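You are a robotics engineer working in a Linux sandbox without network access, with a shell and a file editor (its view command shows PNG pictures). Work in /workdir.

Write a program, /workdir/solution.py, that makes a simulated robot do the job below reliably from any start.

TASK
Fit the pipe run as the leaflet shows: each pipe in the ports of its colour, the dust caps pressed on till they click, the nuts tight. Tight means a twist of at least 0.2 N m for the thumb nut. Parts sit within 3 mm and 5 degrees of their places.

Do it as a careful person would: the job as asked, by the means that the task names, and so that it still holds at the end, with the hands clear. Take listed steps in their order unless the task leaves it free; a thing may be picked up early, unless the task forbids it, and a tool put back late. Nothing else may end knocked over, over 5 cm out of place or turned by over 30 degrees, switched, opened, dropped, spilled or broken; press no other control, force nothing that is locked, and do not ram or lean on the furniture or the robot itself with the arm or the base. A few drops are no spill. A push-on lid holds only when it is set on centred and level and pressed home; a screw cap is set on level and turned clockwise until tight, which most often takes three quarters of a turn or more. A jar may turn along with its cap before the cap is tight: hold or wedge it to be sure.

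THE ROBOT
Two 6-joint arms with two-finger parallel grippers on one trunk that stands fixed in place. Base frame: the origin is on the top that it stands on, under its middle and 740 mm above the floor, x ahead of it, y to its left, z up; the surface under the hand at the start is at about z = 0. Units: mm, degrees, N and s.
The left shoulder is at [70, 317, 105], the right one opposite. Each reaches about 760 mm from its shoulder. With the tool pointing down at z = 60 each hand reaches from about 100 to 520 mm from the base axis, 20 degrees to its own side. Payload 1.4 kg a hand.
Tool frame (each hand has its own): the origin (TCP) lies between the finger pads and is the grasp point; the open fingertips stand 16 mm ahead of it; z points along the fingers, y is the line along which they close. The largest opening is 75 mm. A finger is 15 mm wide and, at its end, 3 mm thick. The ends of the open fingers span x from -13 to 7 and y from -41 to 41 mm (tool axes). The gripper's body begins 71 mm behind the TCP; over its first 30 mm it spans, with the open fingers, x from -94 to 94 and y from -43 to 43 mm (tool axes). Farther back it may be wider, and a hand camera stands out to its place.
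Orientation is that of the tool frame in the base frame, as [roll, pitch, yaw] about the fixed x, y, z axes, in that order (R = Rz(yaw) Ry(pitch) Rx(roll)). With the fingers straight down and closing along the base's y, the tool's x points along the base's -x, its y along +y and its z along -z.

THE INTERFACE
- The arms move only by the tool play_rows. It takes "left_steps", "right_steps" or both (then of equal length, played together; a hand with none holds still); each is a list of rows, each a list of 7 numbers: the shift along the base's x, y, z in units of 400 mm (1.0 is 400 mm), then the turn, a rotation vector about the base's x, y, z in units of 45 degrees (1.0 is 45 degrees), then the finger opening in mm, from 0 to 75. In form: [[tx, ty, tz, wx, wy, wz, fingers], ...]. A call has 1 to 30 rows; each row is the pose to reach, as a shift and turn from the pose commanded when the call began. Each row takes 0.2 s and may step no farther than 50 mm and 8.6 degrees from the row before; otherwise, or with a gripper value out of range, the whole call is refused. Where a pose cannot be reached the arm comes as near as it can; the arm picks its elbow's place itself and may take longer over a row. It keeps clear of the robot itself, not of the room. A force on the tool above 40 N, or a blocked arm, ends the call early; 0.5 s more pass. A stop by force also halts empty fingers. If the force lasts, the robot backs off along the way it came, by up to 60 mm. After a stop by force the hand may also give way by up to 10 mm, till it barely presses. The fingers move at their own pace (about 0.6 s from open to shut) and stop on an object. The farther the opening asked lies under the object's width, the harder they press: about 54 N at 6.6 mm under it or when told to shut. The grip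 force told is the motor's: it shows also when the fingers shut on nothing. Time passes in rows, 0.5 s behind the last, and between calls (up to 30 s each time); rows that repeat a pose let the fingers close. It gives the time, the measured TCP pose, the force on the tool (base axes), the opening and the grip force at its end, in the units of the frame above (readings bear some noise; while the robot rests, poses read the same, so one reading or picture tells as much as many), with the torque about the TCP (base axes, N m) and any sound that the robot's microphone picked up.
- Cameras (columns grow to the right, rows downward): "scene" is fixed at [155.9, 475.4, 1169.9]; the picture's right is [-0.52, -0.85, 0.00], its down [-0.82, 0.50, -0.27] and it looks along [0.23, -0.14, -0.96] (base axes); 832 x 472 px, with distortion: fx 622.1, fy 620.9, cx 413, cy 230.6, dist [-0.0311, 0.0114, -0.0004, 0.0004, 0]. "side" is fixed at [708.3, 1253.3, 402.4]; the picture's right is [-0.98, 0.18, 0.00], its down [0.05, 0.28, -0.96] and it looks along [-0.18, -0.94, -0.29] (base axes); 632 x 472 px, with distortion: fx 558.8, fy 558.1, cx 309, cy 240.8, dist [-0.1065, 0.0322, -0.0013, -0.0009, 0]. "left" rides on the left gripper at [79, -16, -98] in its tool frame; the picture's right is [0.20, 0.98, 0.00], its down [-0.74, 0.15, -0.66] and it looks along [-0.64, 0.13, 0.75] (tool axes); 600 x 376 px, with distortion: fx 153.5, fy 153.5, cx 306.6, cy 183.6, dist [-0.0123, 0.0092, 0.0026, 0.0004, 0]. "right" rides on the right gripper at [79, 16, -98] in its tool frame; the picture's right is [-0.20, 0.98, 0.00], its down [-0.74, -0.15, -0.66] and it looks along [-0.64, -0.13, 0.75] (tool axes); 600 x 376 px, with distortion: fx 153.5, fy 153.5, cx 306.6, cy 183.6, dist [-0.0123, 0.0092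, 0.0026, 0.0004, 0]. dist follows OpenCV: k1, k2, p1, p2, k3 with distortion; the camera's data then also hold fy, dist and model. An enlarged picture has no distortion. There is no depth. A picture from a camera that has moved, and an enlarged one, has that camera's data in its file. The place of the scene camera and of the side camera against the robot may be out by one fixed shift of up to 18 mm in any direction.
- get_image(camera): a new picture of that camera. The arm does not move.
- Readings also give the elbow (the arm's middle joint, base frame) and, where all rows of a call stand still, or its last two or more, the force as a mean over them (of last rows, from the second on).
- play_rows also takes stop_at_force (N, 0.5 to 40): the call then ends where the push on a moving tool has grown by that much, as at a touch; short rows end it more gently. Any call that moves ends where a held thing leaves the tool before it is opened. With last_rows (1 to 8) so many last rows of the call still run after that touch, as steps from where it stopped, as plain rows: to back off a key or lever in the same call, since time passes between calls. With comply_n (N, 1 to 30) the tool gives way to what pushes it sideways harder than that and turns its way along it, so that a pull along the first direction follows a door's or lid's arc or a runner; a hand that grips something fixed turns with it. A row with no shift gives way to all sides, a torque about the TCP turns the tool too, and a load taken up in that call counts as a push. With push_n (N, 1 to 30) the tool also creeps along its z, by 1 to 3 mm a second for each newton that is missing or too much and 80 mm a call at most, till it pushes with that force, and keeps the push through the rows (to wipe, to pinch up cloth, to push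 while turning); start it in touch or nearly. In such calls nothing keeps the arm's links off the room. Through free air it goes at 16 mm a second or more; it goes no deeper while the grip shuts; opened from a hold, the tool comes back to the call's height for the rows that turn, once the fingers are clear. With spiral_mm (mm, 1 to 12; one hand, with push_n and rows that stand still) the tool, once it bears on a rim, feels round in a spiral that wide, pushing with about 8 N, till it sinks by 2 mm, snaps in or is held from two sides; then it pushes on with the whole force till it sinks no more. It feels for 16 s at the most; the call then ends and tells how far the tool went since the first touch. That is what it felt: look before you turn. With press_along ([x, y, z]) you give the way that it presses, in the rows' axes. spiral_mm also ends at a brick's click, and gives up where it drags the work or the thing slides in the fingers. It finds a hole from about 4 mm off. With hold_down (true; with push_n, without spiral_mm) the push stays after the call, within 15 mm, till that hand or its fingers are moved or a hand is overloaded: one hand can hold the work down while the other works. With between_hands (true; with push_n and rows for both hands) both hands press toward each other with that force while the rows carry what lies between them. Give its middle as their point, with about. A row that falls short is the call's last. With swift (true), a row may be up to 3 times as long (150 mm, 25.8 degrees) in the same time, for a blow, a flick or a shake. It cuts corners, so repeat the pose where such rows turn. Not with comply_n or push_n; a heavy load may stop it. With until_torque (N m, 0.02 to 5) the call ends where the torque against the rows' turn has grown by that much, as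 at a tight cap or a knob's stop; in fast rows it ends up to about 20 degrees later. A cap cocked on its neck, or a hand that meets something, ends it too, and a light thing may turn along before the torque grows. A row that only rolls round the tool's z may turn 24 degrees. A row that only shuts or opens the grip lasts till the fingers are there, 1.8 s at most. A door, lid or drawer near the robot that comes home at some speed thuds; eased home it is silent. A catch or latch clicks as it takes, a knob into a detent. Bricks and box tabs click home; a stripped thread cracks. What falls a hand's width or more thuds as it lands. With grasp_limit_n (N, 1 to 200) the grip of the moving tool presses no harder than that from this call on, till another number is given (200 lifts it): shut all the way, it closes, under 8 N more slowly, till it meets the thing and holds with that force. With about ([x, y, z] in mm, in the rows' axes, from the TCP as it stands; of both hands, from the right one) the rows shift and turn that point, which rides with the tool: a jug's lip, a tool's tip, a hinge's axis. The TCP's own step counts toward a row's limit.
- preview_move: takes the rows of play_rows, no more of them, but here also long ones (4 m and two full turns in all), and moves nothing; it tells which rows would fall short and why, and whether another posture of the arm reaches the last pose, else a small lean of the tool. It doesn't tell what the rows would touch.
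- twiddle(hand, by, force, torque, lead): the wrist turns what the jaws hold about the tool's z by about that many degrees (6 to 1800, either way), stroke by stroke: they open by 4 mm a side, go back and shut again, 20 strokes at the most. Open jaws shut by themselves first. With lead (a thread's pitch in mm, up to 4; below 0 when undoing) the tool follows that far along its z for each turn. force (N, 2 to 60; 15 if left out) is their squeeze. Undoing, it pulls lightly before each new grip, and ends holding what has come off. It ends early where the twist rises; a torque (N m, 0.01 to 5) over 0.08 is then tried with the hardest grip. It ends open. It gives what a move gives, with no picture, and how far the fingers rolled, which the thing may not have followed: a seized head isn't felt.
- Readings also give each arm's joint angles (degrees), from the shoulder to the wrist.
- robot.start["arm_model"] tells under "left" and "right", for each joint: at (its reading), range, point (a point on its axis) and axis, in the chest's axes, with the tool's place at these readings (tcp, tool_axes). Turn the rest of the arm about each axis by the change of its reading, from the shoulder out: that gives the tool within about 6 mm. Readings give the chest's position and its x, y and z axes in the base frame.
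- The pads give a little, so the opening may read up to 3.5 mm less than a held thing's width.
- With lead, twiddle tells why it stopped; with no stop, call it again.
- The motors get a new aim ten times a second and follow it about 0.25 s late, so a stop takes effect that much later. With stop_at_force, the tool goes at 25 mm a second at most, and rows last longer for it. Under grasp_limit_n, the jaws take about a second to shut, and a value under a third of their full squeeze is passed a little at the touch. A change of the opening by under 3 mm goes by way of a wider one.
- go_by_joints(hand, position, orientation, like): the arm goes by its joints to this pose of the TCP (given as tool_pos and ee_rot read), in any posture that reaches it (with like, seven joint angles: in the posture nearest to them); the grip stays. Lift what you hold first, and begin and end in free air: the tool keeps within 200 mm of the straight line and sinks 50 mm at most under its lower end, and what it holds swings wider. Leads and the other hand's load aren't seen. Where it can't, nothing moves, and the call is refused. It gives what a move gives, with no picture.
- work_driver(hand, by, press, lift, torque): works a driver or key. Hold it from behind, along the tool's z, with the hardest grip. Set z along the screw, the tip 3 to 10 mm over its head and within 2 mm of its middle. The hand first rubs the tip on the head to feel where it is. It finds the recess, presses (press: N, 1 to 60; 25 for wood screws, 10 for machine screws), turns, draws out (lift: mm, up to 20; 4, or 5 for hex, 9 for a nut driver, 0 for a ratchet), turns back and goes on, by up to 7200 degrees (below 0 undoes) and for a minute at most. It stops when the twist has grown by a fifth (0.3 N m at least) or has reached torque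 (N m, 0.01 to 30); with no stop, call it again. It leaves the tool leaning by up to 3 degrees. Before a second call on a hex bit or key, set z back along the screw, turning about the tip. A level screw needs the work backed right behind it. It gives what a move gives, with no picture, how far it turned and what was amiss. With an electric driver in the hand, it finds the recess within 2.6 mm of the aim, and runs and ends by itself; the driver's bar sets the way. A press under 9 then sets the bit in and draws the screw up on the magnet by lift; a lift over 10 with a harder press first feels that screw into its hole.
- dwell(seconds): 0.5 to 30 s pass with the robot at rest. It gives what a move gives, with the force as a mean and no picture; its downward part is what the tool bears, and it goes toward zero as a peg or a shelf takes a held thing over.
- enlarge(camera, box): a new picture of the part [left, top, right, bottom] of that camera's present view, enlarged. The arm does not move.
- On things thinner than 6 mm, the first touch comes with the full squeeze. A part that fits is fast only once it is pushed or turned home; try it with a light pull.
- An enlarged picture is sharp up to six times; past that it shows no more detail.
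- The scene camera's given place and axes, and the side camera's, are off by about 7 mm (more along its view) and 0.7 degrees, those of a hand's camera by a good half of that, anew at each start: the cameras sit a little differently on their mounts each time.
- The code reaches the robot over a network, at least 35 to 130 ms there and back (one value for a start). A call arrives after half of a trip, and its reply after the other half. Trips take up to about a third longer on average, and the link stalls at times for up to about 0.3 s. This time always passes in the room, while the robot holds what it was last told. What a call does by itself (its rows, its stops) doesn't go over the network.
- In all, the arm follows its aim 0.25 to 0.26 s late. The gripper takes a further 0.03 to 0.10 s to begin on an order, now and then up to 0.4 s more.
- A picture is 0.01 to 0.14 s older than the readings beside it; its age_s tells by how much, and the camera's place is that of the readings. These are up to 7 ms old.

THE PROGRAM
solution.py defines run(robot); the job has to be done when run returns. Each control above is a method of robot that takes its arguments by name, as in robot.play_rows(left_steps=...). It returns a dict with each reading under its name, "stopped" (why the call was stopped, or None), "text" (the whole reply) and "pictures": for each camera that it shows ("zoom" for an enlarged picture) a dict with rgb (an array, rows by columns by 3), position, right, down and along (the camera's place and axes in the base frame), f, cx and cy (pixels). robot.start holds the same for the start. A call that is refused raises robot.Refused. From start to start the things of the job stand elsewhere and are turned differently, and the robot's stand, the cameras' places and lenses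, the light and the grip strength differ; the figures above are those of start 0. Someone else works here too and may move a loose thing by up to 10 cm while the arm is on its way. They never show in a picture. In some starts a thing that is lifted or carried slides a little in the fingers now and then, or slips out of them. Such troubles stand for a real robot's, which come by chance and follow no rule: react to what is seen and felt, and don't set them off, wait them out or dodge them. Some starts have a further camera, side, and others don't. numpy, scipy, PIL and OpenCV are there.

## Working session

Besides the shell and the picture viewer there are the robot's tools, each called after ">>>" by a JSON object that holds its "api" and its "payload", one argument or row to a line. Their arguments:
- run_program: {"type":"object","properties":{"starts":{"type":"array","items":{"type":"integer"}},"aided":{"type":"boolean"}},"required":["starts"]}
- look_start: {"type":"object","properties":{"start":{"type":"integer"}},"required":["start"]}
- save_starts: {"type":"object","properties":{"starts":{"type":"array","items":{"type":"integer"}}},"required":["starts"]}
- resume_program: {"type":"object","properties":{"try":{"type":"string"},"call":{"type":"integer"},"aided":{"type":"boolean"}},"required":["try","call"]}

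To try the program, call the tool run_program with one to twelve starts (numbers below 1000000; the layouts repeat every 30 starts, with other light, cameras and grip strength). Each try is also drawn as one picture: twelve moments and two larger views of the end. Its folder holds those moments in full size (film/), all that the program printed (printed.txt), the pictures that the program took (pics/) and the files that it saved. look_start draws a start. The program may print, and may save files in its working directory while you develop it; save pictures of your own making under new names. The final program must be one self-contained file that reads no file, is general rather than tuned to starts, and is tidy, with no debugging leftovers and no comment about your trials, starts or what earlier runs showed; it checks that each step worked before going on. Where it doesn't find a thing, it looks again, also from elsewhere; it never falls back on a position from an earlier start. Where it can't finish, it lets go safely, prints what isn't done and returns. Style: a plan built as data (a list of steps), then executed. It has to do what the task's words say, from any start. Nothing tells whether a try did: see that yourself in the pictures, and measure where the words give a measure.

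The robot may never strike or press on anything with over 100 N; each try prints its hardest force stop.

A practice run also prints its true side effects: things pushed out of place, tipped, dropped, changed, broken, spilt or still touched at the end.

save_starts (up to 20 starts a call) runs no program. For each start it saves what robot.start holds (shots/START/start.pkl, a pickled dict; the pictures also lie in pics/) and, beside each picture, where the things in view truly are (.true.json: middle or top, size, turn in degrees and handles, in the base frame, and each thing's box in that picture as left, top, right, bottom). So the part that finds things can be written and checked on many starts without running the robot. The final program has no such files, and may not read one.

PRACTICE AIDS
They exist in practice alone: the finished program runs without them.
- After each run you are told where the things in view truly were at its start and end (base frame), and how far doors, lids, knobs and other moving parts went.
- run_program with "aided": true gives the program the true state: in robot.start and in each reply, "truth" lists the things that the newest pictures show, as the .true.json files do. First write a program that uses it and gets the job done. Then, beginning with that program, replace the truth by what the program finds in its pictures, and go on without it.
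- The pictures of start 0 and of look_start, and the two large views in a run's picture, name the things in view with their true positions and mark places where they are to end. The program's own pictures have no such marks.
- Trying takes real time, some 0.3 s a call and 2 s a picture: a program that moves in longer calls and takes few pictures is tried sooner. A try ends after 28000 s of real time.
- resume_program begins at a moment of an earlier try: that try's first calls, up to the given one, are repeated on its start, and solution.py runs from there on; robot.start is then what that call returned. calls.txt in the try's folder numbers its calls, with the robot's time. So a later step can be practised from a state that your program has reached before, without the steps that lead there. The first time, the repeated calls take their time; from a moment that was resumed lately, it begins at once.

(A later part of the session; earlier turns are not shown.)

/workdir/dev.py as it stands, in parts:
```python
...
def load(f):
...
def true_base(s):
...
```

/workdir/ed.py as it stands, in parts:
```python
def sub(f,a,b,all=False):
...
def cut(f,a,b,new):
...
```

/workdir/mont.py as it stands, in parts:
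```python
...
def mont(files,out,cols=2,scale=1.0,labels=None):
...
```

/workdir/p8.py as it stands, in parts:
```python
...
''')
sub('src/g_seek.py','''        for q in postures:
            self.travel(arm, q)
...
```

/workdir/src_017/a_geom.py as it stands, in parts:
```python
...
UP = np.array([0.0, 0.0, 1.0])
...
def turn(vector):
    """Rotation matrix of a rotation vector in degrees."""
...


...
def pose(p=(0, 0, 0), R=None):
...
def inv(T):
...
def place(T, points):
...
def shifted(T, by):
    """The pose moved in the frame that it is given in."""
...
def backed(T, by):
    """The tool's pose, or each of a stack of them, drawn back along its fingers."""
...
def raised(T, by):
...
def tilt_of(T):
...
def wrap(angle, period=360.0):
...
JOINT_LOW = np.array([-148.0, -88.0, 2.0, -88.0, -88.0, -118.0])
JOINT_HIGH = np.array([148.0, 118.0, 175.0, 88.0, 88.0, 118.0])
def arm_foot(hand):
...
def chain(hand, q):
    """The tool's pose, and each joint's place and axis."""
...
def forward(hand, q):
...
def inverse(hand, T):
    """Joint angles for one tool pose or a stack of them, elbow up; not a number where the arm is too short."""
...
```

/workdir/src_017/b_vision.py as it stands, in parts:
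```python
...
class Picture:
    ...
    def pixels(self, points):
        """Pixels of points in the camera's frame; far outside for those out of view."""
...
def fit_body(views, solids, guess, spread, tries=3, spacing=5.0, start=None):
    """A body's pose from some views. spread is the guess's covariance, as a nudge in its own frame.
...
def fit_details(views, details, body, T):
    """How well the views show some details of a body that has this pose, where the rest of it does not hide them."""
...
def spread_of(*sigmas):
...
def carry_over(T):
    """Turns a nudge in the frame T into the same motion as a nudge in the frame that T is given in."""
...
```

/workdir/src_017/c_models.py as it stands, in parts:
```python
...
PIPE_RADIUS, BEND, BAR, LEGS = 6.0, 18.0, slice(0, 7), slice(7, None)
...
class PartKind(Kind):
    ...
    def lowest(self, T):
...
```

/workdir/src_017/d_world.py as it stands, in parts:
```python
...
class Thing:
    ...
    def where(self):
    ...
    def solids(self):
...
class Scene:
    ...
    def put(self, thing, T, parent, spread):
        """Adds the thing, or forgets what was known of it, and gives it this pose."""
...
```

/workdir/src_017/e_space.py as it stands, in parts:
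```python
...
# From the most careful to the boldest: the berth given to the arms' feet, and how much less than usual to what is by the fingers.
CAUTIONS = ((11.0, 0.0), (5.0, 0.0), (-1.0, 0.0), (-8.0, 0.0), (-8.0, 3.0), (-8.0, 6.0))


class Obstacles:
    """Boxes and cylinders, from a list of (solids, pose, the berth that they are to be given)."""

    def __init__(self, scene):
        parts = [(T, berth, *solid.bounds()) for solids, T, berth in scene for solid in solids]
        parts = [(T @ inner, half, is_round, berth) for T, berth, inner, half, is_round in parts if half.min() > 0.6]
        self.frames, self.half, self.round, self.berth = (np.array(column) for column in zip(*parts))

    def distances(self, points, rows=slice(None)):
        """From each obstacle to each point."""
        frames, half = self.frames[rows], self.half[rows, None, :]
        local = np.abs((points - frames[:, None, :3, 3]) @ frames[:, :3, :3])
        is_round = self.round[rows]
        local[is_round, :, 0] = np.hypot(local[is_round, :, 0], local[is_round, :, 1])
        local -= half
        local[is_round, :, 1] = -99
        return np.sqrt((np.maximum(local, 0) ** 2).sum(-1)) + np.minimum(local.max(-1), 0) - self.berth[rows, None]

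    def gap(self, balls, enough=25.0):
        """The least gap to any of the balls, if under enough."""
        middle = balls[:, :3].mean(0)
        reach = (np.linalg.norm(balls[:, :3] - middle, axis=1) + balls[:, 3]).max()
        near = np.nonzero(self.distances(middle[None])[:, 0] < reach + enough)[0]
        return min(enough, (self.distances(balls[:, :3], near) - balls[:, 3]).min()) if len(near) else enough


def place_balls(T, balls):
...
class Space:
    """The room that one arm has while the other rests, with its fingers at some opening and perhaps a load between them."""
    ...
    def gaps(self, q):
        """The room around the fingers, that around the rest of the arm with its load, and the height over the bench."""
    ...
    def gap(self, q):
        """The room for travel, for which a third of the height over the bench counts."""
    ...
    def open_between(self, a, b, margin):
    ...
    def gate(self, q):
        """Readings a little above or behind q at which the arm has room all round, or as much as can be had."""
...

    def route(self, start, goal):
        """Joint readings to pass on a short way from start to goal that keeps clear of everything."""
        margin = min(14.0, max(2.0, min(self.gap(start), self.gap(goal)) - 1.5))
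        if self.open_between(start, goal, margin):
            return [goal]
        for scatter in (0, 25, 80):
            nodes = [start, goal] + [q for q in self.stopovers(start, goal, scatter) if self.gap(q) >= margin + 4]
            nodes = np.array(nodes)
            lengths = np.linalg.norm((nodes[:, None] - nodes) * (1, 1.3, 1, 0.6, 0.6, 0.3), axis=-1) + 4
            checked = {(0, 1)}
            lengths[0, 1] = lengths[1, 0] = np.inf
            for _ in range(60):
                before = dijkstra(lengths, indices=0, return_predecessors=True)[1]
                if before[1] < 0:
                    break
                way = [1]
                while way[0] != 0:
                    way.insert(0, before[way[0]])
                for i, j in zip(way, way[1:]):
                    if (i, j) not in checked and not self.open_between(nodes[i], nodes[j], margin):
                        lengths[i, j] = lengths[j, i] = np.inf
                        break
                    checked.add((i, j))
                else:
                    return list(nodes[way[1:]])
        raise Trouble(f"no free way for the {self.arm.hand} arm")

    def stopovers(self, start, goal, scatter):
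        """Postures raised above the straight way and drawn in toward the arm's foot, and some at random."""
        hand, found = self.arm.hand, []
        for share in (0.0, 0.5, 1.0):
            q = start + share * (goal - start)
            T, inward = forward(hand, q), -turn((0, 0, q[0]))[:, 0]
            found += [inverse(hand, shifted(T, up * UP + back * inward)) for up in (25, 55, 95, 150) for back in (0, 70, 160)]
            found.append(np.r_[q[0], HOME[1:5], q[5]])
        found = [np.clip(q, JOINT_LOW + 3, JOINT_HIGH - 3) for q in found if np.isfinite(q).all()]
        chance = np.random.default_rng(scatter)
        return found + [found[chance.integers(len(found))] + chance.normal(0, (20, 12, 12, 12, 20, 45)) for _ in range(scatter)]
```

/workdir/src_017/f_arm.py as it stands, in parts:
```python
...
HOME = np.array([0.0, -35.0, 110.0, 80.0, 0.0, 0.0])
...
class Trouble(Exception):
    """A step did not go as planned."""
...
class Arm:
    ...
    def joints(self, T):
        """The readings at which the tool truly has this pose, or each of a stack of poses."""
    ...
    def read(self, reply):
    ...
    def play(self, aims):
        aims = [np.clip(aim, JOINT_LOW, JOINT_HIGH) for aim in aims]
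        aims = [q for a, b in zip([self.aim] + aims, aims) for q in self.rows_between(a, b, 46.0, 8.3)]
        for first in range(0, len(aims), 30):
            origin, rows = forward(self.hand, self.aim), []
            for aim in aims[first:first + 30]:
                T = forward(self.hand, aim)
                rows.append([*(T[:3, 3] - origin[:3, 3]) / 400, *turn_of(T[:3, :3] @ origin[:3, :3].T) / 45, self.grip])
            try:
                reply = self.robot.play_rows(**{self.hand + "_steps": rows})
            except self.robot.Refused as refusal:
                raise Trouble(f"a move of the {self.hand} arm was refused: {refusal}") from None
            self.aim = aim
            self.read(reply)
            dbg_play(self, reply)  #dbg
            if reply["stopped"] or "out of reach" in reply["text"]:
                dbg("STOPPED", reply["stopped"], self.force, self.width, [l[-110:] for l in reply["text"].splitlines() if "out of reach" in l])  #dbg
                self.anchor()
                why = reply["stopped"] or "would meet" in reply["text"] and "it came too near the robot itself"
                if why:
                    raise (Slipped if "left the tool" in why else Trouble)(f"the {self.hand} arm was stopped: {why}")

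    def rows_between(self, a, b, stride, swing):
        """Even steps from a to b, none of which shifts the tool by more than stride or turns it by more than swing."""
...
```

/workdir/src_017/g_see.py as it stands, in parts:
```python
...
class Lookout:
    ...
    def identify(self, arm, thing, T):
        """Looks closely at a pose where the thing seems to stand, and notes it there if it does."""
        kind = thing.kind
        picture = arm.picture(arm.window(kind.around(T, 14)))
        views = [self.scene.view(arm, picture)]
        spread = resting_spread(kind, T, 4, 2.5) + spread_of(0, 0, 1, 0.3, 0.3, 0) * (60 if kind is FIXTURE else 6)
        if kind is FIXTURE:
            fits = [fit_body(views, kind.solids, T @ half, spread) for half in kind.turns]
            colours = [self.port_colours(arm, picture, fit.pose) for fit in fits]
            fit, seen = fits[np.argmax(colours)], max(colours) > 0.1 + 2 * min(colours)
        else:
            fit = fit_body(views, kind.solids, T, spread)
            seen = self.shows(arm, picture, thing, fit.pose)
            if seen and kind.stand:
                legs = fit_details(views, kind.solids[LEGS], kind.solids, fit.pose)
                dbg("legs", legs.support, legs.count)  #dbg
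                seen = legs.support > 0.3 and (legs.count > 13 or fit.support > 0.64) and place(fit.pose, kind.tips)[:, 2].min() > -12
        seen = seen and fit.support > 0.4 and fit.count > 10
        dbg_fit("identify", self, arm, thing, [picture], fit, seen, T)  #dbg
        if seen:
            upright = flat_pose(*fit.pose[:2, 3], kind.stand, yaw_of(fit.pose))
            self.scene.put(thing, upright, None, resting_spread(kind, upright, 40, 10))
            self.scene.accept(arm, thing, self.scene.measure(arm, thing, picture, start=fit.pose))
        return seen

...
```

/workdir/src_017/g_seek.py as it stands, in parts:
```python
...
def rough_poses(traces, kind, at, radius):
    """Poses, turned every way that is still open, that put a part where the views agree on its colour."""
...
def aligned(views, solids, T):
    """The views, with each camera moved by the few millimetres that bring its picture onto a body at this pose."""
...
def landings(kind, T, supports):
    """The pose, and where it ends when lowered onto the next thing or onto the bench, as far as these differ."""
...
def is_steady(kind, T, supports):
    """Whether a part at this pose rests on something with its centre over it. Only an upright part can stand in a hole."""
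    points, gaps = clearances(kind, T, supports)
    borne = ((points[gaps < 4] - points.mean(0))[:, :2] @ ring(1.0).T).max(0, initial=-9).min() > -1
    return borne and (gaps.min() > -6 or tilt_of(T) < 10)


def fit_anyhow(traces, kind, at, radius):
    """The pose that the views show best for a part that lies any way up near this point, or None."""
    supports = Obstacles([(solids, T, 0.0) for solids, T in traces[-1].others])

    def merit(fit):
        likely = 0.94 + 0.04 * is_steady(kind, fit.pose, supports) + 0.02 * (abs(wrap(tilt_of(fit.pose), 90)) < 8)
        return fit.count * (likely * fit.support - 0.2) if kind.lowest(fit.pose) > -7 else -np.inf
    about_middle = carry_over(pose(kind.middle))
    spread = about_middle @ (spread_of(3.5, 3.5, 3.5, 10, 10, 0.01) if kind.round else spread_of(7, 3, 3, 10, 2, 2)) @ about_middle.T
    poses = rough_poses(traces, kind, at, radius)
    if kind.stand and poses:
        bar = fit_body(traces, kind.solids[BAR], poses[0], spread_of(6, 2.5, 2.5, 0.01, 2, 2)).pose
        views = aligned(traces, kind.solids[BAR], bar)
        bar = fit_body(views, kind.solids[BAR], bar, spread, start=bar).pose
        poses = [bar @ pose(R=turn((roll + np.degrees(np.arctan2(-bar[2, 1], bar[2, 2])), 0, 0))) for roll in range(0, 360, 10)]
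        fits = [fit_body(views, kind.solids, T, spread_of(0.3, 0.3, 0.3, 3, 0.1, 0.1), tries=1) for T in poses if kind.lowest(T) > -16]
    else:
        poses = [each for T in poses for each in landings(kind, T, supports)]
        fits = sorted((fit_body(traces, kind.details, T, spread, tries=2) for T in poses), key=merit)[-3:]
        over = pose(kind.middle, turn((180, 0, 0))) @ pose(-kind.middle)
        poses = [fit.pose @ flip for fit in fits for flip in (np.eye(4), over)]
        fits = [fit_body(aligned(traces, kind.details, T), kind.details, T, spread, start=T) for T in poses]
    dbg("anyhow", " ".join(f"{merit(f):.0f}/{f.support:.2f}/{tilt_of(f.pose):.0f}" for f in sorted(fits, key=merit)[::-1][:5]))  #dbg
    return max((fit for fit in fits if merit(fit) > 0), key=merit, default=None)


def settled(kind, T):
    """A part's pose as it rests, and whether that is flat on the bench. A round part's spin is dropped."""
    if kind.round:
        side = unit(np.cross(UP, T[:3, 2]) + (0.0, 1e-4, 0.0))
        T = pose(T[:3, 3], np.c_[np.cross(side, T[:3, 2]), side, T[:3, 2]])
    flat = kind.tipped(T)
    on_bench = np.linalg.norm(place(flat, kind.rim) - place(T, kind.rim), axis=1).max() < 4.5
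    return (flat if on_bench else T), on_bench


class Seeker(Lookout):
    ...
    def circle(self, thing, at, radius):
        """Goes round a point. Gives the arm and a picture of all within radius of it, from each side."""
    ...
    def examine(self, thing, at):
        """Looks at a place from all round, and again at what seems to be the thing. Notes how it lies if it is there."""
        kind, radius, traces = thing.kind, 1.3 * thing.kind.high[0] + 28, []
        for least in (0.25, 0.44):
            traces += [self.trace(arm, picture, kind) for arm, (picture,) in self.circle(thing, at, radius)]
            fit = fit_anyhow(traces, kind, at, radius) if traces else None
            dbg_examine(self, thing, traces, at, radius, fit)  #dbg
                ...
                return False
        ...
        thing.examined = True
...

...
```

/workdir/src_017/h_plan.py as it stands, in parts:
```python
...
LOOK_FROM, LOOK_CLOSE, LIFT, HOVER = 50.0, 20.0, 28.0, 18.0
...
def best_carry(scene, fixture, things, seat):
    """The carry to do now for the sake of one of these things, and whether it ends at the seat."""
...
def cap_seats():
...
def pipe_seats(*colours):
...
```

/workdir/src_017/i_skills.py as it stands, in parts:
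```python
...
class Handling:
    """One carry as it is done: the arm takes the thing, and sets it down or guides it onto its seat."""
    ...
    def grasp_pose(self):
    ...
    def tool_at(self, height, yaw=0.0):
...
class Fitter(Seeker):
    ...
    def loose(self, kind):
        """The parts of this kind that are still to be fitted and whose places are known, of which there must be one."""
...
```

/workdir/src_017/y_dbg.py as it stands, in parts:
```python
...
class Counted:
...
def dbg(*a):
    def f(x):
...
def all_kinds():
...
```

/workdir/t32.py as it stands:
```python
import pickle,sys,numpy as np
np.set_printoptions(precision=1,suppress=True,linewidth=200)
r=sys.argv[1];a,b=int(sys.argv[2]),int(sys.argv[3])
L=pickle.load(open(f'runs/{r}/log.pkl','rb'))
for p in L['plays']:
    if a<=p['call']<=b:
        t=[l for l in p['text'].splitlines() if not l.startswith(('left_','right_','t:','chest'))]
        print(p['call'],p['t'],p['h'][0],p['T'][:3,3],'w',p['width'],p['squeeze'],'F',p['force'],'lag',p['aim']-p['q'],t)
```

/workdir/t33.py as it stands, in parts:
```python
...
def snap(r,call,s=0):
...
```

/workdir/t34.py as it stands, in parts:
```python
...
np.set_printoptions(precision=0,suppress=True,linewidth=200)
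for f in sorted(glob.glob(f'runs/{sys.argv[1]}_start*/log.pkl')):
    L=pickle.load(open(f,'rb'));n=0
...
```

```bash
cd /workdir && cat > p9.py <<'E'
from ed import *
cut('src/g_seek.py','def fit_anyhow(','def settled(','''def spread_about_middle(kind):
    """How far a rough pose may be out."""
    about_middle = carry_over(pose(kind.middle))
    return about_middle @ (spread_of(3.5, 3.5, 3.5, 10, 10, 0.01) if kind.round else spread_of(7, 3, 3, 10, 2, 2)) @ about_middle.T


def fit_pipe(traces, kind, poses):
    """Fits a pipe's bar, and then finds from its legs alone how it is rolled about that."""
    bar = fit_body(traces, kind.solids[BAR], poses[0], spread_of(6, 2.5, 2.5, 0.01, 2, 2)).pose
    views = aligned(traces, kind.solids[BAR], bar)
    bar = fit_body(views, kind.solids[BAR], bar, spread_about_middle(kind), start=bar).pose
    poses = [bar @ pose(R=turn((roll + np.degrees(np.arctan2(-bar[2, 1], bar[2, 2])), 0, 0))) for roll in range(0, 360, 3)]
    legs = [(fit_details(views, kind.solids[LEGS], kind.solids, T), T) for T in poses if kind.lowest(T) > -8]
    if not legs:
        return None
    _, T = max(legs, key=lambda each: each[0].count * (each[0].support - 0.15))
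    return fit_body(views, kind.solids, T, spread_of(0.3, 0.3, 0.3, 0.5, 0.1, 0.1), start=T)


def fit_lump(traces, kind, poses):
    """Fits a cap, a nut or a block from each of some rough poses and also turned over, and gives the likeliest fit."""
    supports, spread = Obstacles([(solids, T, 0.0) for solids, T in traces[-1].others]), spread_about_middle(kind)

    def merit(fit):
        likely = 0.94 + 0.04 * is_steady(kind, fit.pose, supports) + 0.02 * (abs(wrap(tilt_of(fit.pose), 90)) < 8)
        return fit.count * (likely * fit.support - 0.2) if kind.lowest(fit.pose) > -7 else -np.inf
    poses = [each for T in poses for each in landings(kind, T, supports)]
    fits = sorted((fit_body(traces, kind.details, T, spread, tries=2) for T in poses), key=merit)[-3:]
    over = pose(kind.middle, turn((180, 0, 0))) @ pose(-kind.middle)
    poses = [fit.pose @ flip for fit in fits for flip in (np.eye(4), over)]
    fits = [fit_body(aligned(traces, kind.details, T), kind.details, T, spread, start=T) for T in poses]
    dbg("anyhow", " ".join(f"{merit(f):.0f}/{f.support:.2f}/{tilt_of(f.pose):.0f}" for f in sorted(fits, key=merit)[::-1][:5]))  #dbg
    return max((fit for fit in fits if merit(fit) > 0), key=merit, default=None)


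def fit_anyhow(traces, kind, at, radius):
    """The pose that the views show best for a part that lies any way up near this point, or None."""
    poses = rough_poses(traces, kind, at, radius) if traces else []
    return (fit_pipe if kind.stand else fit_lump)(traces, kind, poses) if poses else None


''')
sub('src/g_seek.py','fit = fit_anyhow(traces, kind, at, radius) if traces else None','fit = fit_anyhow(traces, kind, at, radius)')
sub('src/g_seek.py','''    """Whether a part at this pose rests on something with its centre over it. Only an upright part can stand in a hole."""''','''    """Whether a part at this pose rests on something with its centre over it. Only an upright part can sit over a pin."""''')
E
python3 p9.py && cat ed.py t33.py && cat > t56.py <<'E'
from t33 import *
np.set_printoptions(precision=1,suppress=True,linewidth=200)
job=snap('017_start0',124,0)
seat=cap_seats()[2]
carry,final=best_carry(job.scene,job.fixture,job.loose(seat.kind),seat)
arm=carry.arm;h=Handling(job,carry);arm.width=carry.grips.opening
q=arm.joints(backed(h.grasp_pose(),LOOK_FROM));sp=Space(job.scene,arm,arm.width)
print(arm.q,sp.gaps(arm.q));print(q,sp.gaps(q));g=sp.gate(q);print(g,sp.gaps(g))
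t0=time.time();[sp.gap(q) for _ in range(100)];print((time.time()-t0)*10,'ms')
a=sp.gate(arm.q)
for s in np.linspace(0,1,11): print((a+s*(g-a)),sp.gaps(a+s*(g-a)))
for q in sp.stopovers(a,g,0): print(q,round(sp.gap(q)),end='; ')
E
python3 t56.py
```

```text
def sub(f,a,b,all=False):
    f='/workdir/src/'+f if '/' not in f else f
    s=open(f).read(); assert a in s,(f,a); open(f,'w').write(s.replace(a,b) if all else s.replace(a,b,1))
def cut(f,a,b,new):
    "replace from the start of a up to (not including) b"
    f='/workdir/src/'+f if '/' not in f else f
    s=open(f).read(); i=s.index(a); j=s.index(b,i+1) if b else len(s); open(f,'w').write(s[:i]+new+s[j:])
from dev import *
from mock import Mock
def snap(r,call,s=0):
    S=pickle.load(open(f'/workdir/runs/{r}/log.pkl','rb'))['snaps']
    call=max(c for c in S if c<=call)
    return dbg_load(S[call][1],Counted(Mock(s)))
if __name__=='__main__':
    job=snap('013_start0',55)
    from t19 import true_base
    print(job.fixture.where()[:3,3],yaw_of(job.fixture.where()),true_base(0)[:3,3],yaw_of(true_base(0)),[a.rest for a in job.arms])
    cap=[p for p in job.parts if p.kind is KINDS['cap']][0]
    for seat in cap_seats():
        P=Planner(job.scene,job.fixture,cap,seat)
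        T=job.fixture.where()@seat.pose
        for h in P.ends:
            n0=np.isfinite(h.cost).sum()
            print(T[:3,3],h.space.arm.hand,n0,end=' ')
            if n0:
                G=np.array([min((h.space.gaps(q) for q in h.joints[(slice(None),)+tuple(at)]),key=lambda g:(g+BULK_ALLOWANCE).min()) for at in np.argwhere(np.isfinite(h.cost))])
                print(G[(G+BULK_ALLOWANCE).min(1).argmax()],end='')
            print()
[-16.6  35.9  67.6  77.4  -1.3  -3.7] [15.9 25.  65.5]
[-129.9   11.5  117.4   80.6    8.   -13.6] [25.  22.5 48.1]
[-129.9   11.5  117.4   80.6    8.   -13.6] [25.  22.5 48.1]
0.7305026054382324 ms
[-16.6  36.   64.7  80.2  -1.3  -3.7] [25.  25.  77.5]
[-28.   33.5  69.9  80.3  -0.4  -4.7] [25.  25.  73.8]
[-39.3  31.1  75.2  80.3   0.5  -5.7] [25.  25.  69.7]
[-50.6  28.6  80.5  80.3   1.5  -6.7] [25.  25.  65.8]
[-62.   26.2  85.7  80.4   2.4  -7.7] [25.  25.  62.2]
[-73.3  23.7  91.   80.4   3.3  -8.7] [25. 25. 59.]
[-84.6  21.3  96.3  80.5   4.3  -9.7] [20.6 17.6 56. ]
[-95.9  18.8 101.6  80.5   5.2 -10.7] [ -9.2 -31.7  53.4]
[-107.3   16.4  106.8   80.6    6.1  -11.7] [ -8.8 -73.5  51.2]
[-118.6   13.9  112.1   80.6    7.   -12.7] [  6.7 -37.5  49.5]
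[-129.9   11.5  117.4   80.6    8.   -13.6] [25.  22.5 48.1]
[-16.6  36.8  57.6  85.   -1.3  -3.7] 25; [-16.6  18.7  84.5  77.6  -1.3  -3.7] 25; [-16.6  -1.1 107.5  74.5  -1.3  -3.7] 25; [-16.6  39.3  46.5  85.   -1.3  -3.7] 25; [-16.6  19.2  77.   84.6  -1.3  -3.7] 25; [-16.6  -1.  100.6  81.3  -1.3  -3.7] 25; [-16.6  21.5  64.6  85.   -1.3  -3.7] 25; [-16.6   0.3  90.   85.   -1.3  -3.7] 25; [-16.6  30.5  36.7  85.   -1.3  -3.7] 25; [-16.6   4.8  72.   85.   -1.3  -3.7] 25; [-16.6 -35.  110.   80.    0.   -3.7] 25; [-73.3  22.9  86.4  85.    3.3  -8.7] 25; [-73.3   7.7 105.9  81.6   3.3  -8.7] 25; [-73.3 -12.1 124.9  82.4   3.3  -8.7] 11; [-73.3  22.7  80.   85.    3.3  -8.7] 25; [-73.3   7.   99.9  85.    3.3  -8.7] 25; [-73.3 -12.7 118.5  85.    3.3  -8.7] 25; [-73.3  23.7  69.4  85.    3.3  -8.7] 25; [-73.3   7.2  90.5  85.    3.3  -8.7] 25; [-73.3 -12.4 109.1  85.    3.3  -8.7] 25; [-73.3  29.1  48.1  85.    3.3  -8.7] 25; [-73.3  10.   74.4  85.    3.3  -8.7] 25; [-73.3  -9.6  94.1  85.    3.3  -8.7] 25; [-73.3 -35.  110.   80.    0.   -8.7] 25; [-129.9    9.4  113.8   85.     8.   -13.6] 20; [-129.9   -5.7  129.4   85.     8.   -13.6] -2; [-129.9  -28.3  144.8   85.     8.   -13.6] -45; [-129.9    7.6  108.8   85.     8.   -13.6] 17; [-129.9   -7.7  124.    85.     8.   -13.6] 17; [-129.9  -29.6  138.5   85.     8.   -13.6] -21; [-129.9    6.4  100.9   85.     8.   -13.6] 14; [-129.9   -8.9  115.8   85.     8.   -13.6] 25; [-129.9  -29.7  129.5   85.     8.   -13.6] 10; [-129.9    6.9   87.8   85.     8.   -13.6] 4; [-129.9   -8.3  102.8   85.     8.   -13.6] 20; [-129.9  -27.5  115.7   85.     8.   -13.6] 25; [-129.9  -35.   110.    80.     0.   -13.6] 25; 
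```

```bash
cd /workdir && sed -n '92,150p' src/a_geom.py; cat > t57.py <<'E'
# state of a run at an examination: job with things where the log has them
from t33 import *
def state(r,call,s):
    job=snap(r,call,s);L=pickle.load(open(f'/workdir/runs/{r}/log.pkl','rb'))
    e=[e for e in L['exams'] if e['call']==call][0];v=e['views'][-1]
    for a,(q,terms,w) in zip(job.arms,v['arms']): a.q,a.terms,a.width=q,terms,w
    kind=all_kinds()[e['kind']]
    thing=min((p for p in job.parts if p.kind is kind and p.parent is None),key=lambda p:np.linalg.norm(p.where()[:3,3]-e['pose'][:3,3]))
    job.scene.put(thing,settled(kind,e['pose'])[0],None,spread_of(1,1,1,1,1,1));thing.examined=True
    return job,thing
if __name__=='__main__':
    np.set_printoptions(precision=1,suppress=True,linewidth=200)
    job,thing=state('017_start9',711,9)
    t0=time.time();carry,final=best_carry(job.scene,job.fixture,[thing],pipe_seats('blue')[0]);print(time.time()-t0)
    arm=carry.arm;h=Handling(job,carry);arm.q=arm.joints(raised(h.grasp_pose(),LIFT));arm.width=11
    job.scene.put(thing,h.planned,arm,np.zeros((6,6)))
    sp=Space(job.scene,arm,arm.width,load=place_balls(thing.pose,thing.kind.balls));q=arm.joints(h.tool_at(LIFT))
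    print(carry.goal[:3,3],arm.q,sp.gaps(arm.q),q,sp.gaps(q));a,g=sp.gate(arm.q),sp.gate(q);print(a,sp.gap(a),g,sp.gap(g))
    t0=time.time()
    try: print(np.array(sp.route(a,g)))
    except Trouble as t: print(t)
    print(time.time()-t0)
E
python3 t57.py
```

```text
TCP_FROM_WRIST = np.array([44.0, 0.0, 166.3])
TOOL_DOWN = np.diag([-1.0, 1.0, -1.0])
JOINT_LOW = np.array([-148.0, -88.0, 2.0, -88.0, -88.0, -118.0])
JOINT_HIGH = np.array([148.0, 118.0, 175.0, 88.0, 88.0, 118.0])


def arm_foot(hand):
    return np.array([60.0, 300.0 * SIDE[hand], 0.0])


def joints_of(hand, reading):
    """Six joint angles with the same sense for both arms."""
    a, s = reading, -SIDE[hand]
    return np.array([s * a[0], a[1], a[3], a[4], s * (90.0 - a[5]), -s * a[6]])


def chain(hand, q):
    """The tool's pose, and each joint's place and axis."""
    R = turn((0, 0, q[0]))
    side = R[:, 1]
    shoulder = arm_foot(hand) + R @ (SHOULDER_OUT, 0.0, SHOULDER_UP)
    elbow = shoulder + R @ turn((0, q[1], 0)) @ (0.0, 0.0, UPPER_ARM)
    knuckle = elbow + R @ turn((0, q[1] + q[2] - FOREARM_BEND, 0)) @ (0.0, 0.0, FOREARM)
    R = R @ turn((0, q[1] + q[2] + q[3] - 180.0, 0))
    wrist = knuckle - WRIST_LINK * R[:, 2]
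    swing = R[:, 0]
    R = R @ turn((q[4], 0, 0))
    roll = R[:, 2]
    R = R @ turn((0, 0, q[5])) @ TOOL_DOWN
    places = np.array([arm_foot(hand), shoulder, elbow, knuckle, wrist, wrist])
    return pose(wrist + R @ TCP_FROM_WRIST, R), places, np.array([UP, side, side, side, swing, roll])


def forward(hand, q):
    return chain(hand, q)[0]


def inverse(hand, T):
    """Joint angles for one tool pose or a stack of them, elbow up; not a number where the arm is too short."""
    R = T[..., :3, :3] @ TOOL_DOWN
    w = T[..., :3, 3] - T[..., :3, :3] @ TCP_FROM_WRIST - arm_foot(hand)
    base = np.arctan2(w[..., 1], w[..., 0])
    c, s = np.cos(base)[..., None], np.sin(base)[..., None]
    ahead, side = c * R[..., 0, :] + s * R[..., 1, :], c * R[..., 1, :] - s * R[..., 0, :]
    swing, roll = np.arcsin(np.clip(-side[..., 2], -1, 1)), np.arctan2(side[..., 0], side[..., 1])
    pitch = np.arctan2(ahead[..., 2], R[..., 2, 2])
    out = np.hypot(w[..., 0], w[..., 1]) + WRIST_LINK * np.sin(pitch) - SHOULDER_OUT
    up = w[..., 2] + WRIST_LINK * np.cos(pitch) - SHOULDER_UP
    cosine = (out ** 2 + up ** 2 - UPPER_ARM ** 2 - FOREARM ** 2) / (2 * UPPER_ARM * FOREARM)
    bend = np.arccos(np.where(np.abs(cosine) > 1, np.nan, cosine))
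    lean = np.arctan2(out, up) - np.arctan2(FOREARM * np.sin(bend), UPPER_ARM + FOREARM * cosine)
    elbow = bend + np.radians(FOREARM_BEND)
    return np.degrees(np.stack([base, lean, elbow, pitch + np.pi - lean - elbow, swing, roll], -1))


def joint_room(q):
    """Degrees left to the nearest limit, a straight elbow or a wrist swung right over; -99 where out of reach."""
    return np.nan_to_num(np.minimum(q - JOINT_LOW - (0, 0, 20, 0, 10, 0), JOINT_HIGH - q - (0, 0, 0, 0, 10, 0)).min(-1), nan=-99)

1.5156795978546143
[ 443.3 -371.7   39. ] [ 93.8   6.6 114.8  45.1   3.1 101.9] [25. 25. 27.] [-63.2  75.7  40.3 -19.5  -2.3 -90.9] [25.  22.8 28. ]
[ 93.7   5.1 110.7  50.8   3.1 102. ] 17.332006425430126 [-63.2  73.3  39.4 -16.2  -2.3 -90.9] 17.666565959793857
no free way for the left arm
1.6001274585723877
```

```bash
cd /workdir && cat > p10.py <<'E'
from ed import *
cut('src/e_space.py','    def route(self, start, goal):',None,'''    def route(self, start, goal):
        """Joint readings to pass on a short way from start to goal that keeps clear of everything."""
        room = max(2.0, min(self.gap(start), self.gap(goal)) - 1.5)
        for margin in (min(room, 14.0), min(room, 7.0), 2.0):
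            way = self.by_stopovers(start, goal, margin) or self.by_trees(start, goal, margin)
            if way:
                return way
        raise Trouble(f"no free way for the {self.arm.hand} arm")

    def stopovers(self, start, goal):
        """Postures raised above the straight way and drawn in toward the arm's foot."""
        hand, found = self.arm.hand, []
        for share in (0.0, 0.5, 1.0):
            q = start + share * (goal - start)
            T, inward = forward(hand, q), -turn((0, 0, q[0]))[:, 0]
            found += [inverse(hand, shifted(T, up * UP + back * inward)) for up in (25, 55, 95, 150) for back in (0, 70, 160)]
            found.append(np.r_[q[0], HOME[1:5], q[5]])
        return [np.clip(q, JOINT_LOW + 3, JOINT_HIGH - 3) for q in found if np.isfinite(q).all()]

    def by_stopovers(self, start, goal, margin):
        """The straight way if it is free, or else the shortest free one over some stopovers, or None."""
        if self.open_between(start, goal, margin):
            return [goal]
        nodes = np.array([start, goal] + [q for q in self.stopovers(start, goal) if self.gap(q) >= margin + 4])
        lengths, checked = np.linalg.norm((nodes[:, None] - nodes) * JOINT_WEIGHTS, axis=-1) + 4, set()
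        for _ in range(60):
            before, way = dijkstra(lengths, indices=0, return_predecessors=True)[1], [1]
            if before[1] < 0:
                break
            while way[0] != 0:
                way.insert(0, before[way[0]])
            for i, j in zip(way, way[1:]):
                if (i, j) not in checked and not self.open_between(nodes[i], nodes[j], margin):
                    lengths[i, j] = lengths[j, i] = np.inf
                    break
                checked.add((i, j))
            else:
                return list(nodes[way[1:]])
        return None

    def by_trees(self, start, goal, margin):
        """A way found by growing a tree of free ways from each end toward postures drawn at random, or None."""
        chance, likely, trees = np.random.default_rng(0), self.stopovers(start, goal), ([[start]], [[goal]])

        def is_free(q):
            wrist = chain(self.arm.hand, q)[1][4] - arm_foot(self.arm.hand)
            return wrist @ turn((0, 0, q[0]))[:, 0] > 70 and self.gap(q) >= margin + 1

        def grow(tree, target):
            way = min(tree, key=lambda each: np.linalg.norm((each[-1] - target) * JOINT_WEIGHTS))
            tree.append(way + list(itertools.takewhile(is_free, self.arm.rows_between(way[-1], target, 22.0, 6.0)))[-1:])
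            return tree[-1][-1]
        for attempt in range(500):
            first, second = trees[::(-1) ** attempt]
            reached = grow(first, likely[chance.integers(len(likely))] + chance.normal(0, (25, 14, 16, 22, 25, 60)))
            if np.allclose(grow(second, reached), reached):
                return self.shortened(trees[0][-1] + trees[1][-1][-2::-1], margin)
        return None

    def shortened(self, way, margin):
        """The readings of a way after its first, without those that can be passed by."""
        if len(way) < 3:
            return way[1:]
        onward = next((k for k in range(len(way) - 1, 1, -1) if self.open_between(way[0], way[k], margin)), 1)
        return [way[onward]] + self.shortened(way[onward:], margin)
''')
sub('src/e_space.py','''

class Obstacles:''','''JOINT_WEIGHTS = np.array([1.0, 1.3, 1.0, 0.6, 0.6, 0.3])


class Obstacles:''')
s=open('src/e_space.py').read().replace("(-8.0, 6.0))JOINT_W","(-8.0, 6.0))\nJOINT_W");open('src/e_space.py','w').write(s)
E
python3 p10.py && sed -n 1,12p src/e_space.py && python3 t57.py && cat >> t56.py <<'E'
print();t0=time.time();w=sp.route(a,g);print(np.array(w),time.time()-t0,[round(sp.gap(q)) for q in w], np.linalg.norm((chain('left',HOME)[1][4]-arm_foot('left'))[:2]))
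E
sed -i '/^for /d;/^t0=/d' t56.py; python3 t56.py | tail -7
```

```text
# ---------------------------------------------------------------- keeping clear

POLE = [post(-8, 0, 0, 75, 56), Rod((-8, 0, 0), (-110, 0, 800), 34)]
ARM_FOOT = [box((-33, 43), (-105, 105), (0, 63)), post(0, 0, 0, 145, 53)]
# From the most careful to the boldest: the berth given to the arms' feet, and how much less than usual to what is by the fingers.
CAUTIONS = ((11.0, 0.0), (5.0, 0.0), (-1.0, 0.0), (-8.0, 0.0), (-8.0, 3.0), (-8.0, 6.0))
JOINT_WEIGHTS = np.array([1.0, 1.3, 1.0, 0.6, 0.6, 0.3])


class Obstacles:
1.18326997756958
[ 443.3 -371.7   39. ] [ 93.8   6.6 114.8  45.1   3.1 101.9] [25. 25. 27.] [-63.2  75.7  40.3 -19.5  -2.3 -90.9] [25.  22.8 28. ]
[ 93.7   5.1 110.7  50.8   3.1 102. ] 17.332006425430126 [-63.2  73.3  39.4 -16.2  -2.3 -90.9] 17.666565959793857
[[ 12.5  14.7  75.4  40.9   6.3  57.2]
 [-49.7 -32.  115.7  65.6  -3.2 -43.8]
 [-63.2  73.3  39.4 -16.2  -2.3 -90.9]]
0.6053943634033203
[-129.9   11.5  117.4   80.6    8.   -13.6] [25.  22.5 48.1]
[-129.9   11.5  117.4   80.6    8.   -13.6] [25.  22.5 48.1]

[[ -70.8  -48.3  112.    67.3  -47.8   32.1]
 [-118.6  -40.2  106.5   68.4  -73.4   -6.7]
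 [-133.8   -0.4  116.6   88.1    5.2  -12. ]
 [-129.9   11.5  117.4   80.6    8.   -13.6]] 1.2927403450012207 [25, 25, 25, 16] 120.97395052509444
```

```bash
cd /workdir && python3 - <<'E'
from ed import *
sub('src/e_space.py','''            reached = grow(first, likely[chance.integers(len(likely))] + chance.normal(0, (25, 14, 16, 22, 25, 60)))
''','''            target = likely[chance.integers(len(likely))] + chance.normal(0, (25, 14, 16, 22, 14, 60))
            reached = grow(first, np.clip(target, JOINT_LOW + 6, JOINT_HIGH - 6))
''')
E
python3 t56.py | tail -4; python3 t57.py | tail -4; grep -E "identify . blue|legs" runs/017_start18/log.txt | cut -c1-140 | tail -5; sed -n '/^\[10\(2[0-9]\|3[0-9]\|4[0-9]\) /p' runs/017_start4/log.txt | grep -v -E "shows|step|turned|turns" | cut -c1-230; python3 t32.py 017_start4 1036 1040 | cut -c1-330
```

```text
[[  -6.2  -40.3  111.1   73.6    4.1  -94.3]
 [-142.   -35.8  110.7   82.     1.     6.1]
 [-129.9   11.5  117.4   80.6    8.   -13.6]] 1.5740578174591064 [25, 25, 16] 120.97395052509444
 [ 45.6  -2.9 111.3  49.3   1.7  55. ]
 [-49.7 -32.  115.7  65.6  -1.8 -43.8]
 [-63.2  73.3  39.4 -16.2  -2.3 -90.9]]
0.5846319198608398
[77 98s] legs 0.04 14.80
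[77 98s] identify r blue pipe pic [77] NO sup 0.21 n 118 moved [ 9.2 -0.4 -3.9  0.   0.3 -0.1] at [225. -50.  35.]
[78 98s] identify r blue pipe pic [78] NO sup 0.08 n 203 moved [ 0.2 -1.8  1.7 -2.5  0.3 -0.8] at [ 333. -110.   41.]
[83 109s] legs 0.33 10.20
[83 109s] identify l blue pipe pic [83] ok sup 0.65 n 90 moved [ 6.1  0.6 -5.7  0.4 -2.2  2.2] at [302.   5.  33.]
[1026 1756s] correct l base plate pic [1026] ok sup 0.61 n 178 moved [ 1.7  1.5  0.2  0.2 -0.2 -0.3] at [318. -26.   0.]
[1027 1756s] correct l thumb nut pic [1027] ok sup 0.58 n 99 moved [-0.4 -0.4 -0.7  0.3 -0.2  0. ] at [260.  20.  97.]
[1027 1756s] SEATED thumb nut [-0.69]
[1027 1756s] SNAP 18 thumb nut
[1027 1756s] plan thumb nut 0 direct left inf first None
[1027 1756s] plan thumb nut 1 direct left inf first (thumb nut right 14.60)
[1027 1756s] carry thumb nut right 0 [ 0. 32.  0.] [ 4.77  0.   20.9 ] from [  27. -199.    0.] to [ 277. -265.    0.] tilt 0.00
[1032 1779s] correct r thumb nut pic [1032] ok sup 0.61 n 117 moved [ 0.9  1.5  0.2  0.  -0.   0. ] at [  28. -198.    0.]
[1034 1781s] correct r thumb nut pic [1034] ok sup 0.56 n 120 moved [-0.5 -0.1  0.   0.  -0.   0. ] at [  28. -198.    0.]
[1035 1782s] grasp miss [-1.26 -0.58  0.94] push 6.13
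[1036 1784s] closed 25.80 60.20 off [-0.03 -0.    1.11 -0.    0.29  0.  ]
[1037 1785s] STOPPED None [-0.8 -2.   0.5] 25.80 ["ed as far as the arm can: row 1 (row 1: the arm would meet the robot's body; short by 10.0 mm and 1.0 degrees)"]
[1038 1786s] TROUBLE Trouble the right arm was stopped: it came too near the robot itself
[1040 1786s] hold across 0.21 sup 0.49 [-0.13  0.06 -0.5  -0.01  0.1  -0.  ] 
[1040 1786s] correct r thumb nut pic [1040] ok sup 0.49 n 116 moved [-0.1  0.1 -0.1 -0.   0.  -0. ] at [  28. -199.   -0.]
[1041 1786s] hold across 0.05 sup 0.49 [-0.04 -0.   -0.17  0.01  0.13  0.  ] 
[1041 1786s] correct r thumb nut pic [1041] ok sup 0.49 n 116 moved [-0.  0. -0.  0.  0. -0.] at [  28. -199.   -0.]
[1046 1800s] hold across 0.23 sup 0.66 [ 0.01  0.44  2.99 -0.15 -0.5  -0.02] 
[1046 1800s] correct r thumb nut pic [1046] ok sup 0.63 n 122 moved [-0.   0.1  1.1 -0.1 -0.1 -0. ] at [ 255. -305.   28.]
[1049 1805s] set down [1.2  0.74 1.95] 0.43
1036 1783.8 r [  23.4 -194.8   21.6] w 25.8 60.2 F [-1.7 -0.2  2.6] lag [-0.6  1.   0.4 -0.6 -0.8  0.4] ["right joints allow a turn about the tool's z of: [0.0, 0.0]"]
1037 1784.7 r [  23.4 -194.8   21.7] w 25.8 59.7 F [-0.8 -2.   0.5] lag [-0.4 -4.9 -3.9  7.8 -0.6  0.4] ["right hand out of reach, approached as far as the arm can: row 1 (row 1: the arm would meet the robot's body; short by 10.0 mm and 1.0 degrees)", "right joints allow a turn about the tool's z of: [0.0, 0.0]"]
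```

```bash
cd /workdir && sed -i 's/legs.count > 13 or fit.support > 0.64/legs.count > 13 or fit.support > 0.7/' src/g_see.py && grep -n -A8 "^ROOM" src/c_models.py | cut -c1-220; python3 - <<'E'
import cv2,glob,numpy as np
from dev import *
from t19 import true_base
ims=[]
for s in (9,18,3,17):
    f=[x for x in glob.glob(f'shots/{s}/pics/*scene.png')][0];im=cv2.imread(f)
    p=Picture(load(f));st=load(f)
    C=pose(st['position'],np.c_[st['right'],st['down'],st['along']])
    B=true_base(s)
    pts=place(B,np.array([(-580,-320,0),(-580,370,0),(720,370,0),(720,-320,0)],float))
    L=np.vstack([np.linspace(a,b,40) for a,b in zip(pts,np.roll(pts,-1,0))])
    for u,v in p.pixels(place(inv(C),L)): cv2.circle(im,(int(u),int(v)),1,(255,0,255),-1)
    ims.append(im)
mont(ims,'v/a.png',2,1.0,['9','18','3','17'])
E
```

```text
307:ROOM = Kind("room", [box((-1500, 1500), (392, 500), (0, 1200)), box((-1500, 1500), (365, 400), (380, 1200)),
308-                     box((740, 1400), (-110, 400), (0, 70)), box((870, 1400), (175, 400), (0, 280)),
309-                     box((-1400, -700), (-200, 400), (0, 110))])
310-TRAY_PLACE, LEAFLET_PLACE = pose((-315, 35, 0)), pose((0, 182, 5), turn((-30.5, 0, 0)))
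311-BENCH_AREA = lattice(np.arange(-580, 721, 20), np.arange(-320, 371, 20))
```

View /workdir/v/a.png

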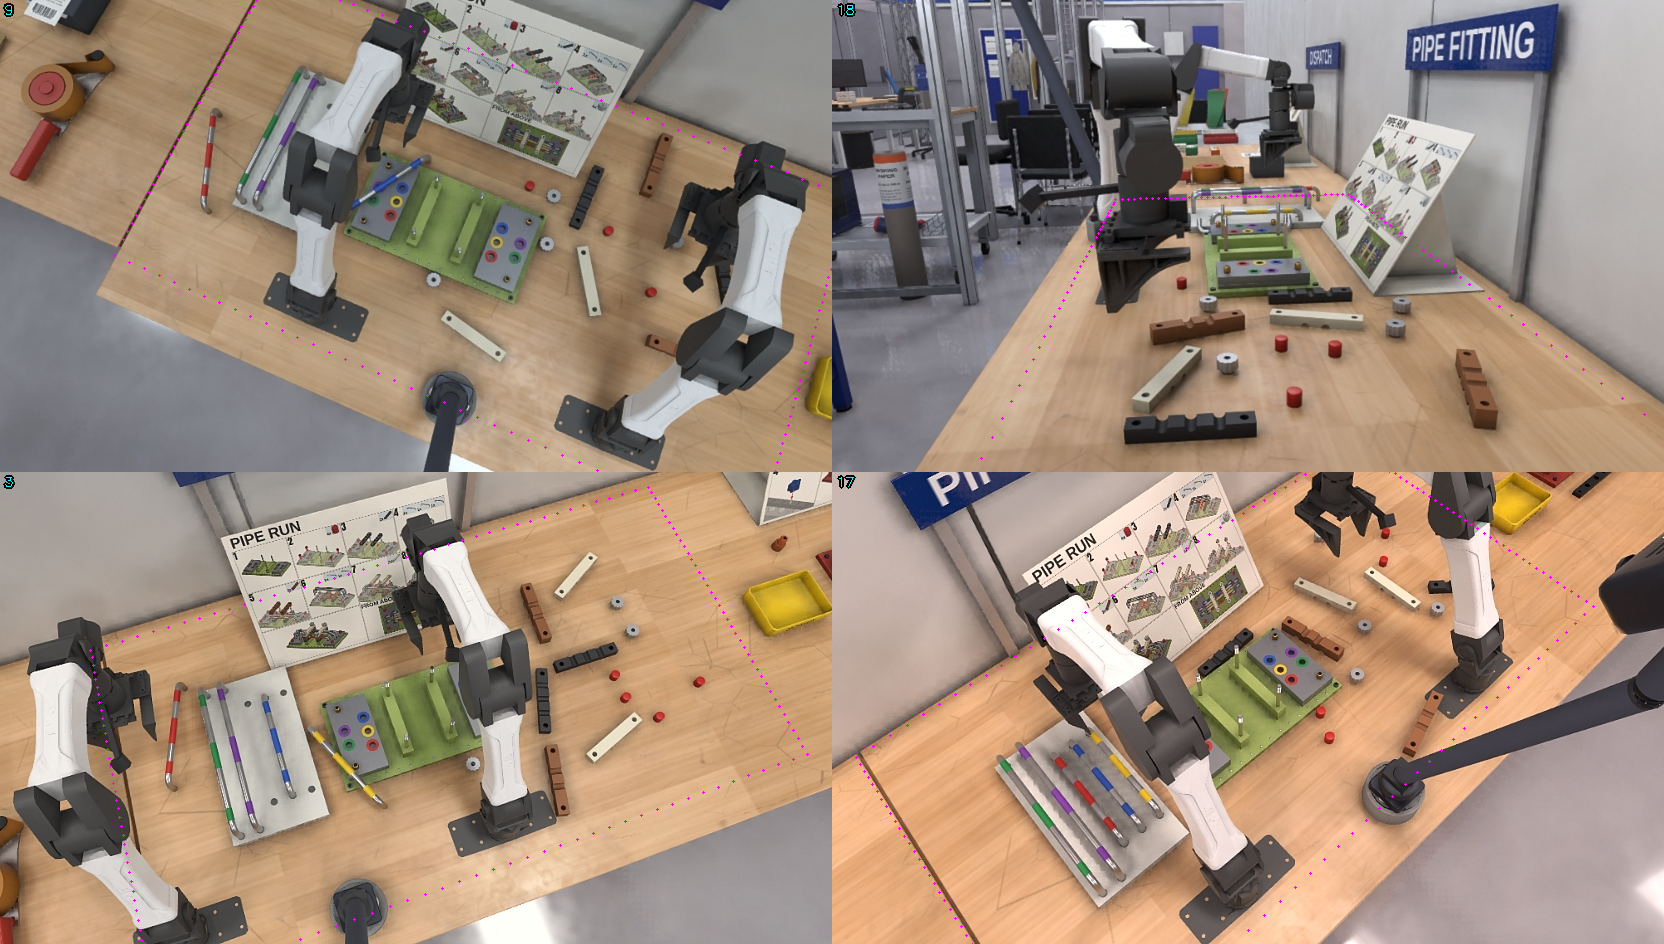

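```bash
cd /workdir && sed -i 's/box((-1400, -700), (-200, 400), (0, 110))/box((-1400, -700), (-290, 400), (0, 110))/' src/c_models.py && cat > t58.py <<'E'
# summary of a full run: python3 t58.py 017
import glob,re,sys,pickle,collections
import numpy as np
for d in sorted(glob.glob(f'runs/{sys.argv[1]}_start*'),key=lambda d:int(d.split('start')[1])):
    L=open(d+'/log.txt').read().splitlines();P=pickle.load(open(d+'/log.pkl','rb'))['plays']
    heard=collections.Counter(re.sub(r'[\d.]+','',l[6:]).strip()[:22] for p in P for l in p['text'].splitlines() if l.startswith('heard'))
    tw=[];last=None
    for l in L:
        if '] twist' in l: last=l.split()[-1]
        if 'STOPPED' in l and 'left the tool' in l: last=(last or '')+'s'
        if 'SEATED thumb' in l: tw.append(last);last=None
    seated=[float(max(map(float,re.search(r'\[([^\]]*)\]$',l).group(1).split()))) for l in L if 'SEATED' in l]
    print(d[5:],dict(heard),'twist',*tw,'rim',sum('ON RIM' in l for l in L),'seat %.1f n%d'%(max(seated),len(seated)),'Fmax %.0f'%max(np.linalg.norm(p['force']) for p in P),'carries',sum(' carry ' in l for l in L),'troubles',sum('TROUBLE' in l for l in L))
E
python3 t58.py 017
```

```text
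017_start0 {'snap': 2} twist rim 0 seat 1.1 n2 Fmax 16 carries 5 troubles 10
017_start1 {'snap': 4} twist 0.47 0.54 0.55 0.52 rim 1 seat 1.3 n20 Fmax 25 carries 23 troubles 1
017_start3 {'snap': 4} twist 0.52 0.53 0.51 0.52 rim 8 seat 3.6 n20 Fmax 22 carries 21 troubles 1
017_start4 {'snap': 4} twist 0.54 0.55 0.53 0.54 rim 0 seat 1.3 n19 Fmax 16 carries 22 troubles 1
017_start6 {'snap': 4} twist 0.55 0.46 0.53 0.53 rim 0 seat 1.3 n19 Fmax 16 carries 20 troubles 0
017_start9 {'snap': 4} twist rim 11 seat 0.3 n9 Fmax 29 carries 13 troubles 10
017_start13 {'snap': 4} twist 0.55 0.53 0.54 0.56 rim 4 seat 1.1 n20 Fmax 26 carries 21 troubles 1
017_start14 {'snap': 4} twist 0.47 0.53 0.55 0.52 rim 0 seat 2.5 n21 Fmax 22 carries 20 troubles 0
017_start15 {'snap': 4} twist 0.55 0.54 0.53 0.55 rim 4 seat 3.0 n20 Fmax 20 carries 22 troubles 0
017_start16 {'snap': 4} twist 0.52 0.50 0.56 0.53 rim 0 seat 1.8 n19 Fmax 16 carries 22 troubles 1
017_start17 {'snap': 4} twist 0.54 0.50 0.52 0.50 rim 0 seat 1.4 n19 Fmax 16 carries 22 troubles 1
017_start18 {'snap': 4} twist 0.53 0.52 0.55 0.53 rim 1 seat 1.8 n19 Fmax 15 carries 23 troubles 1
```

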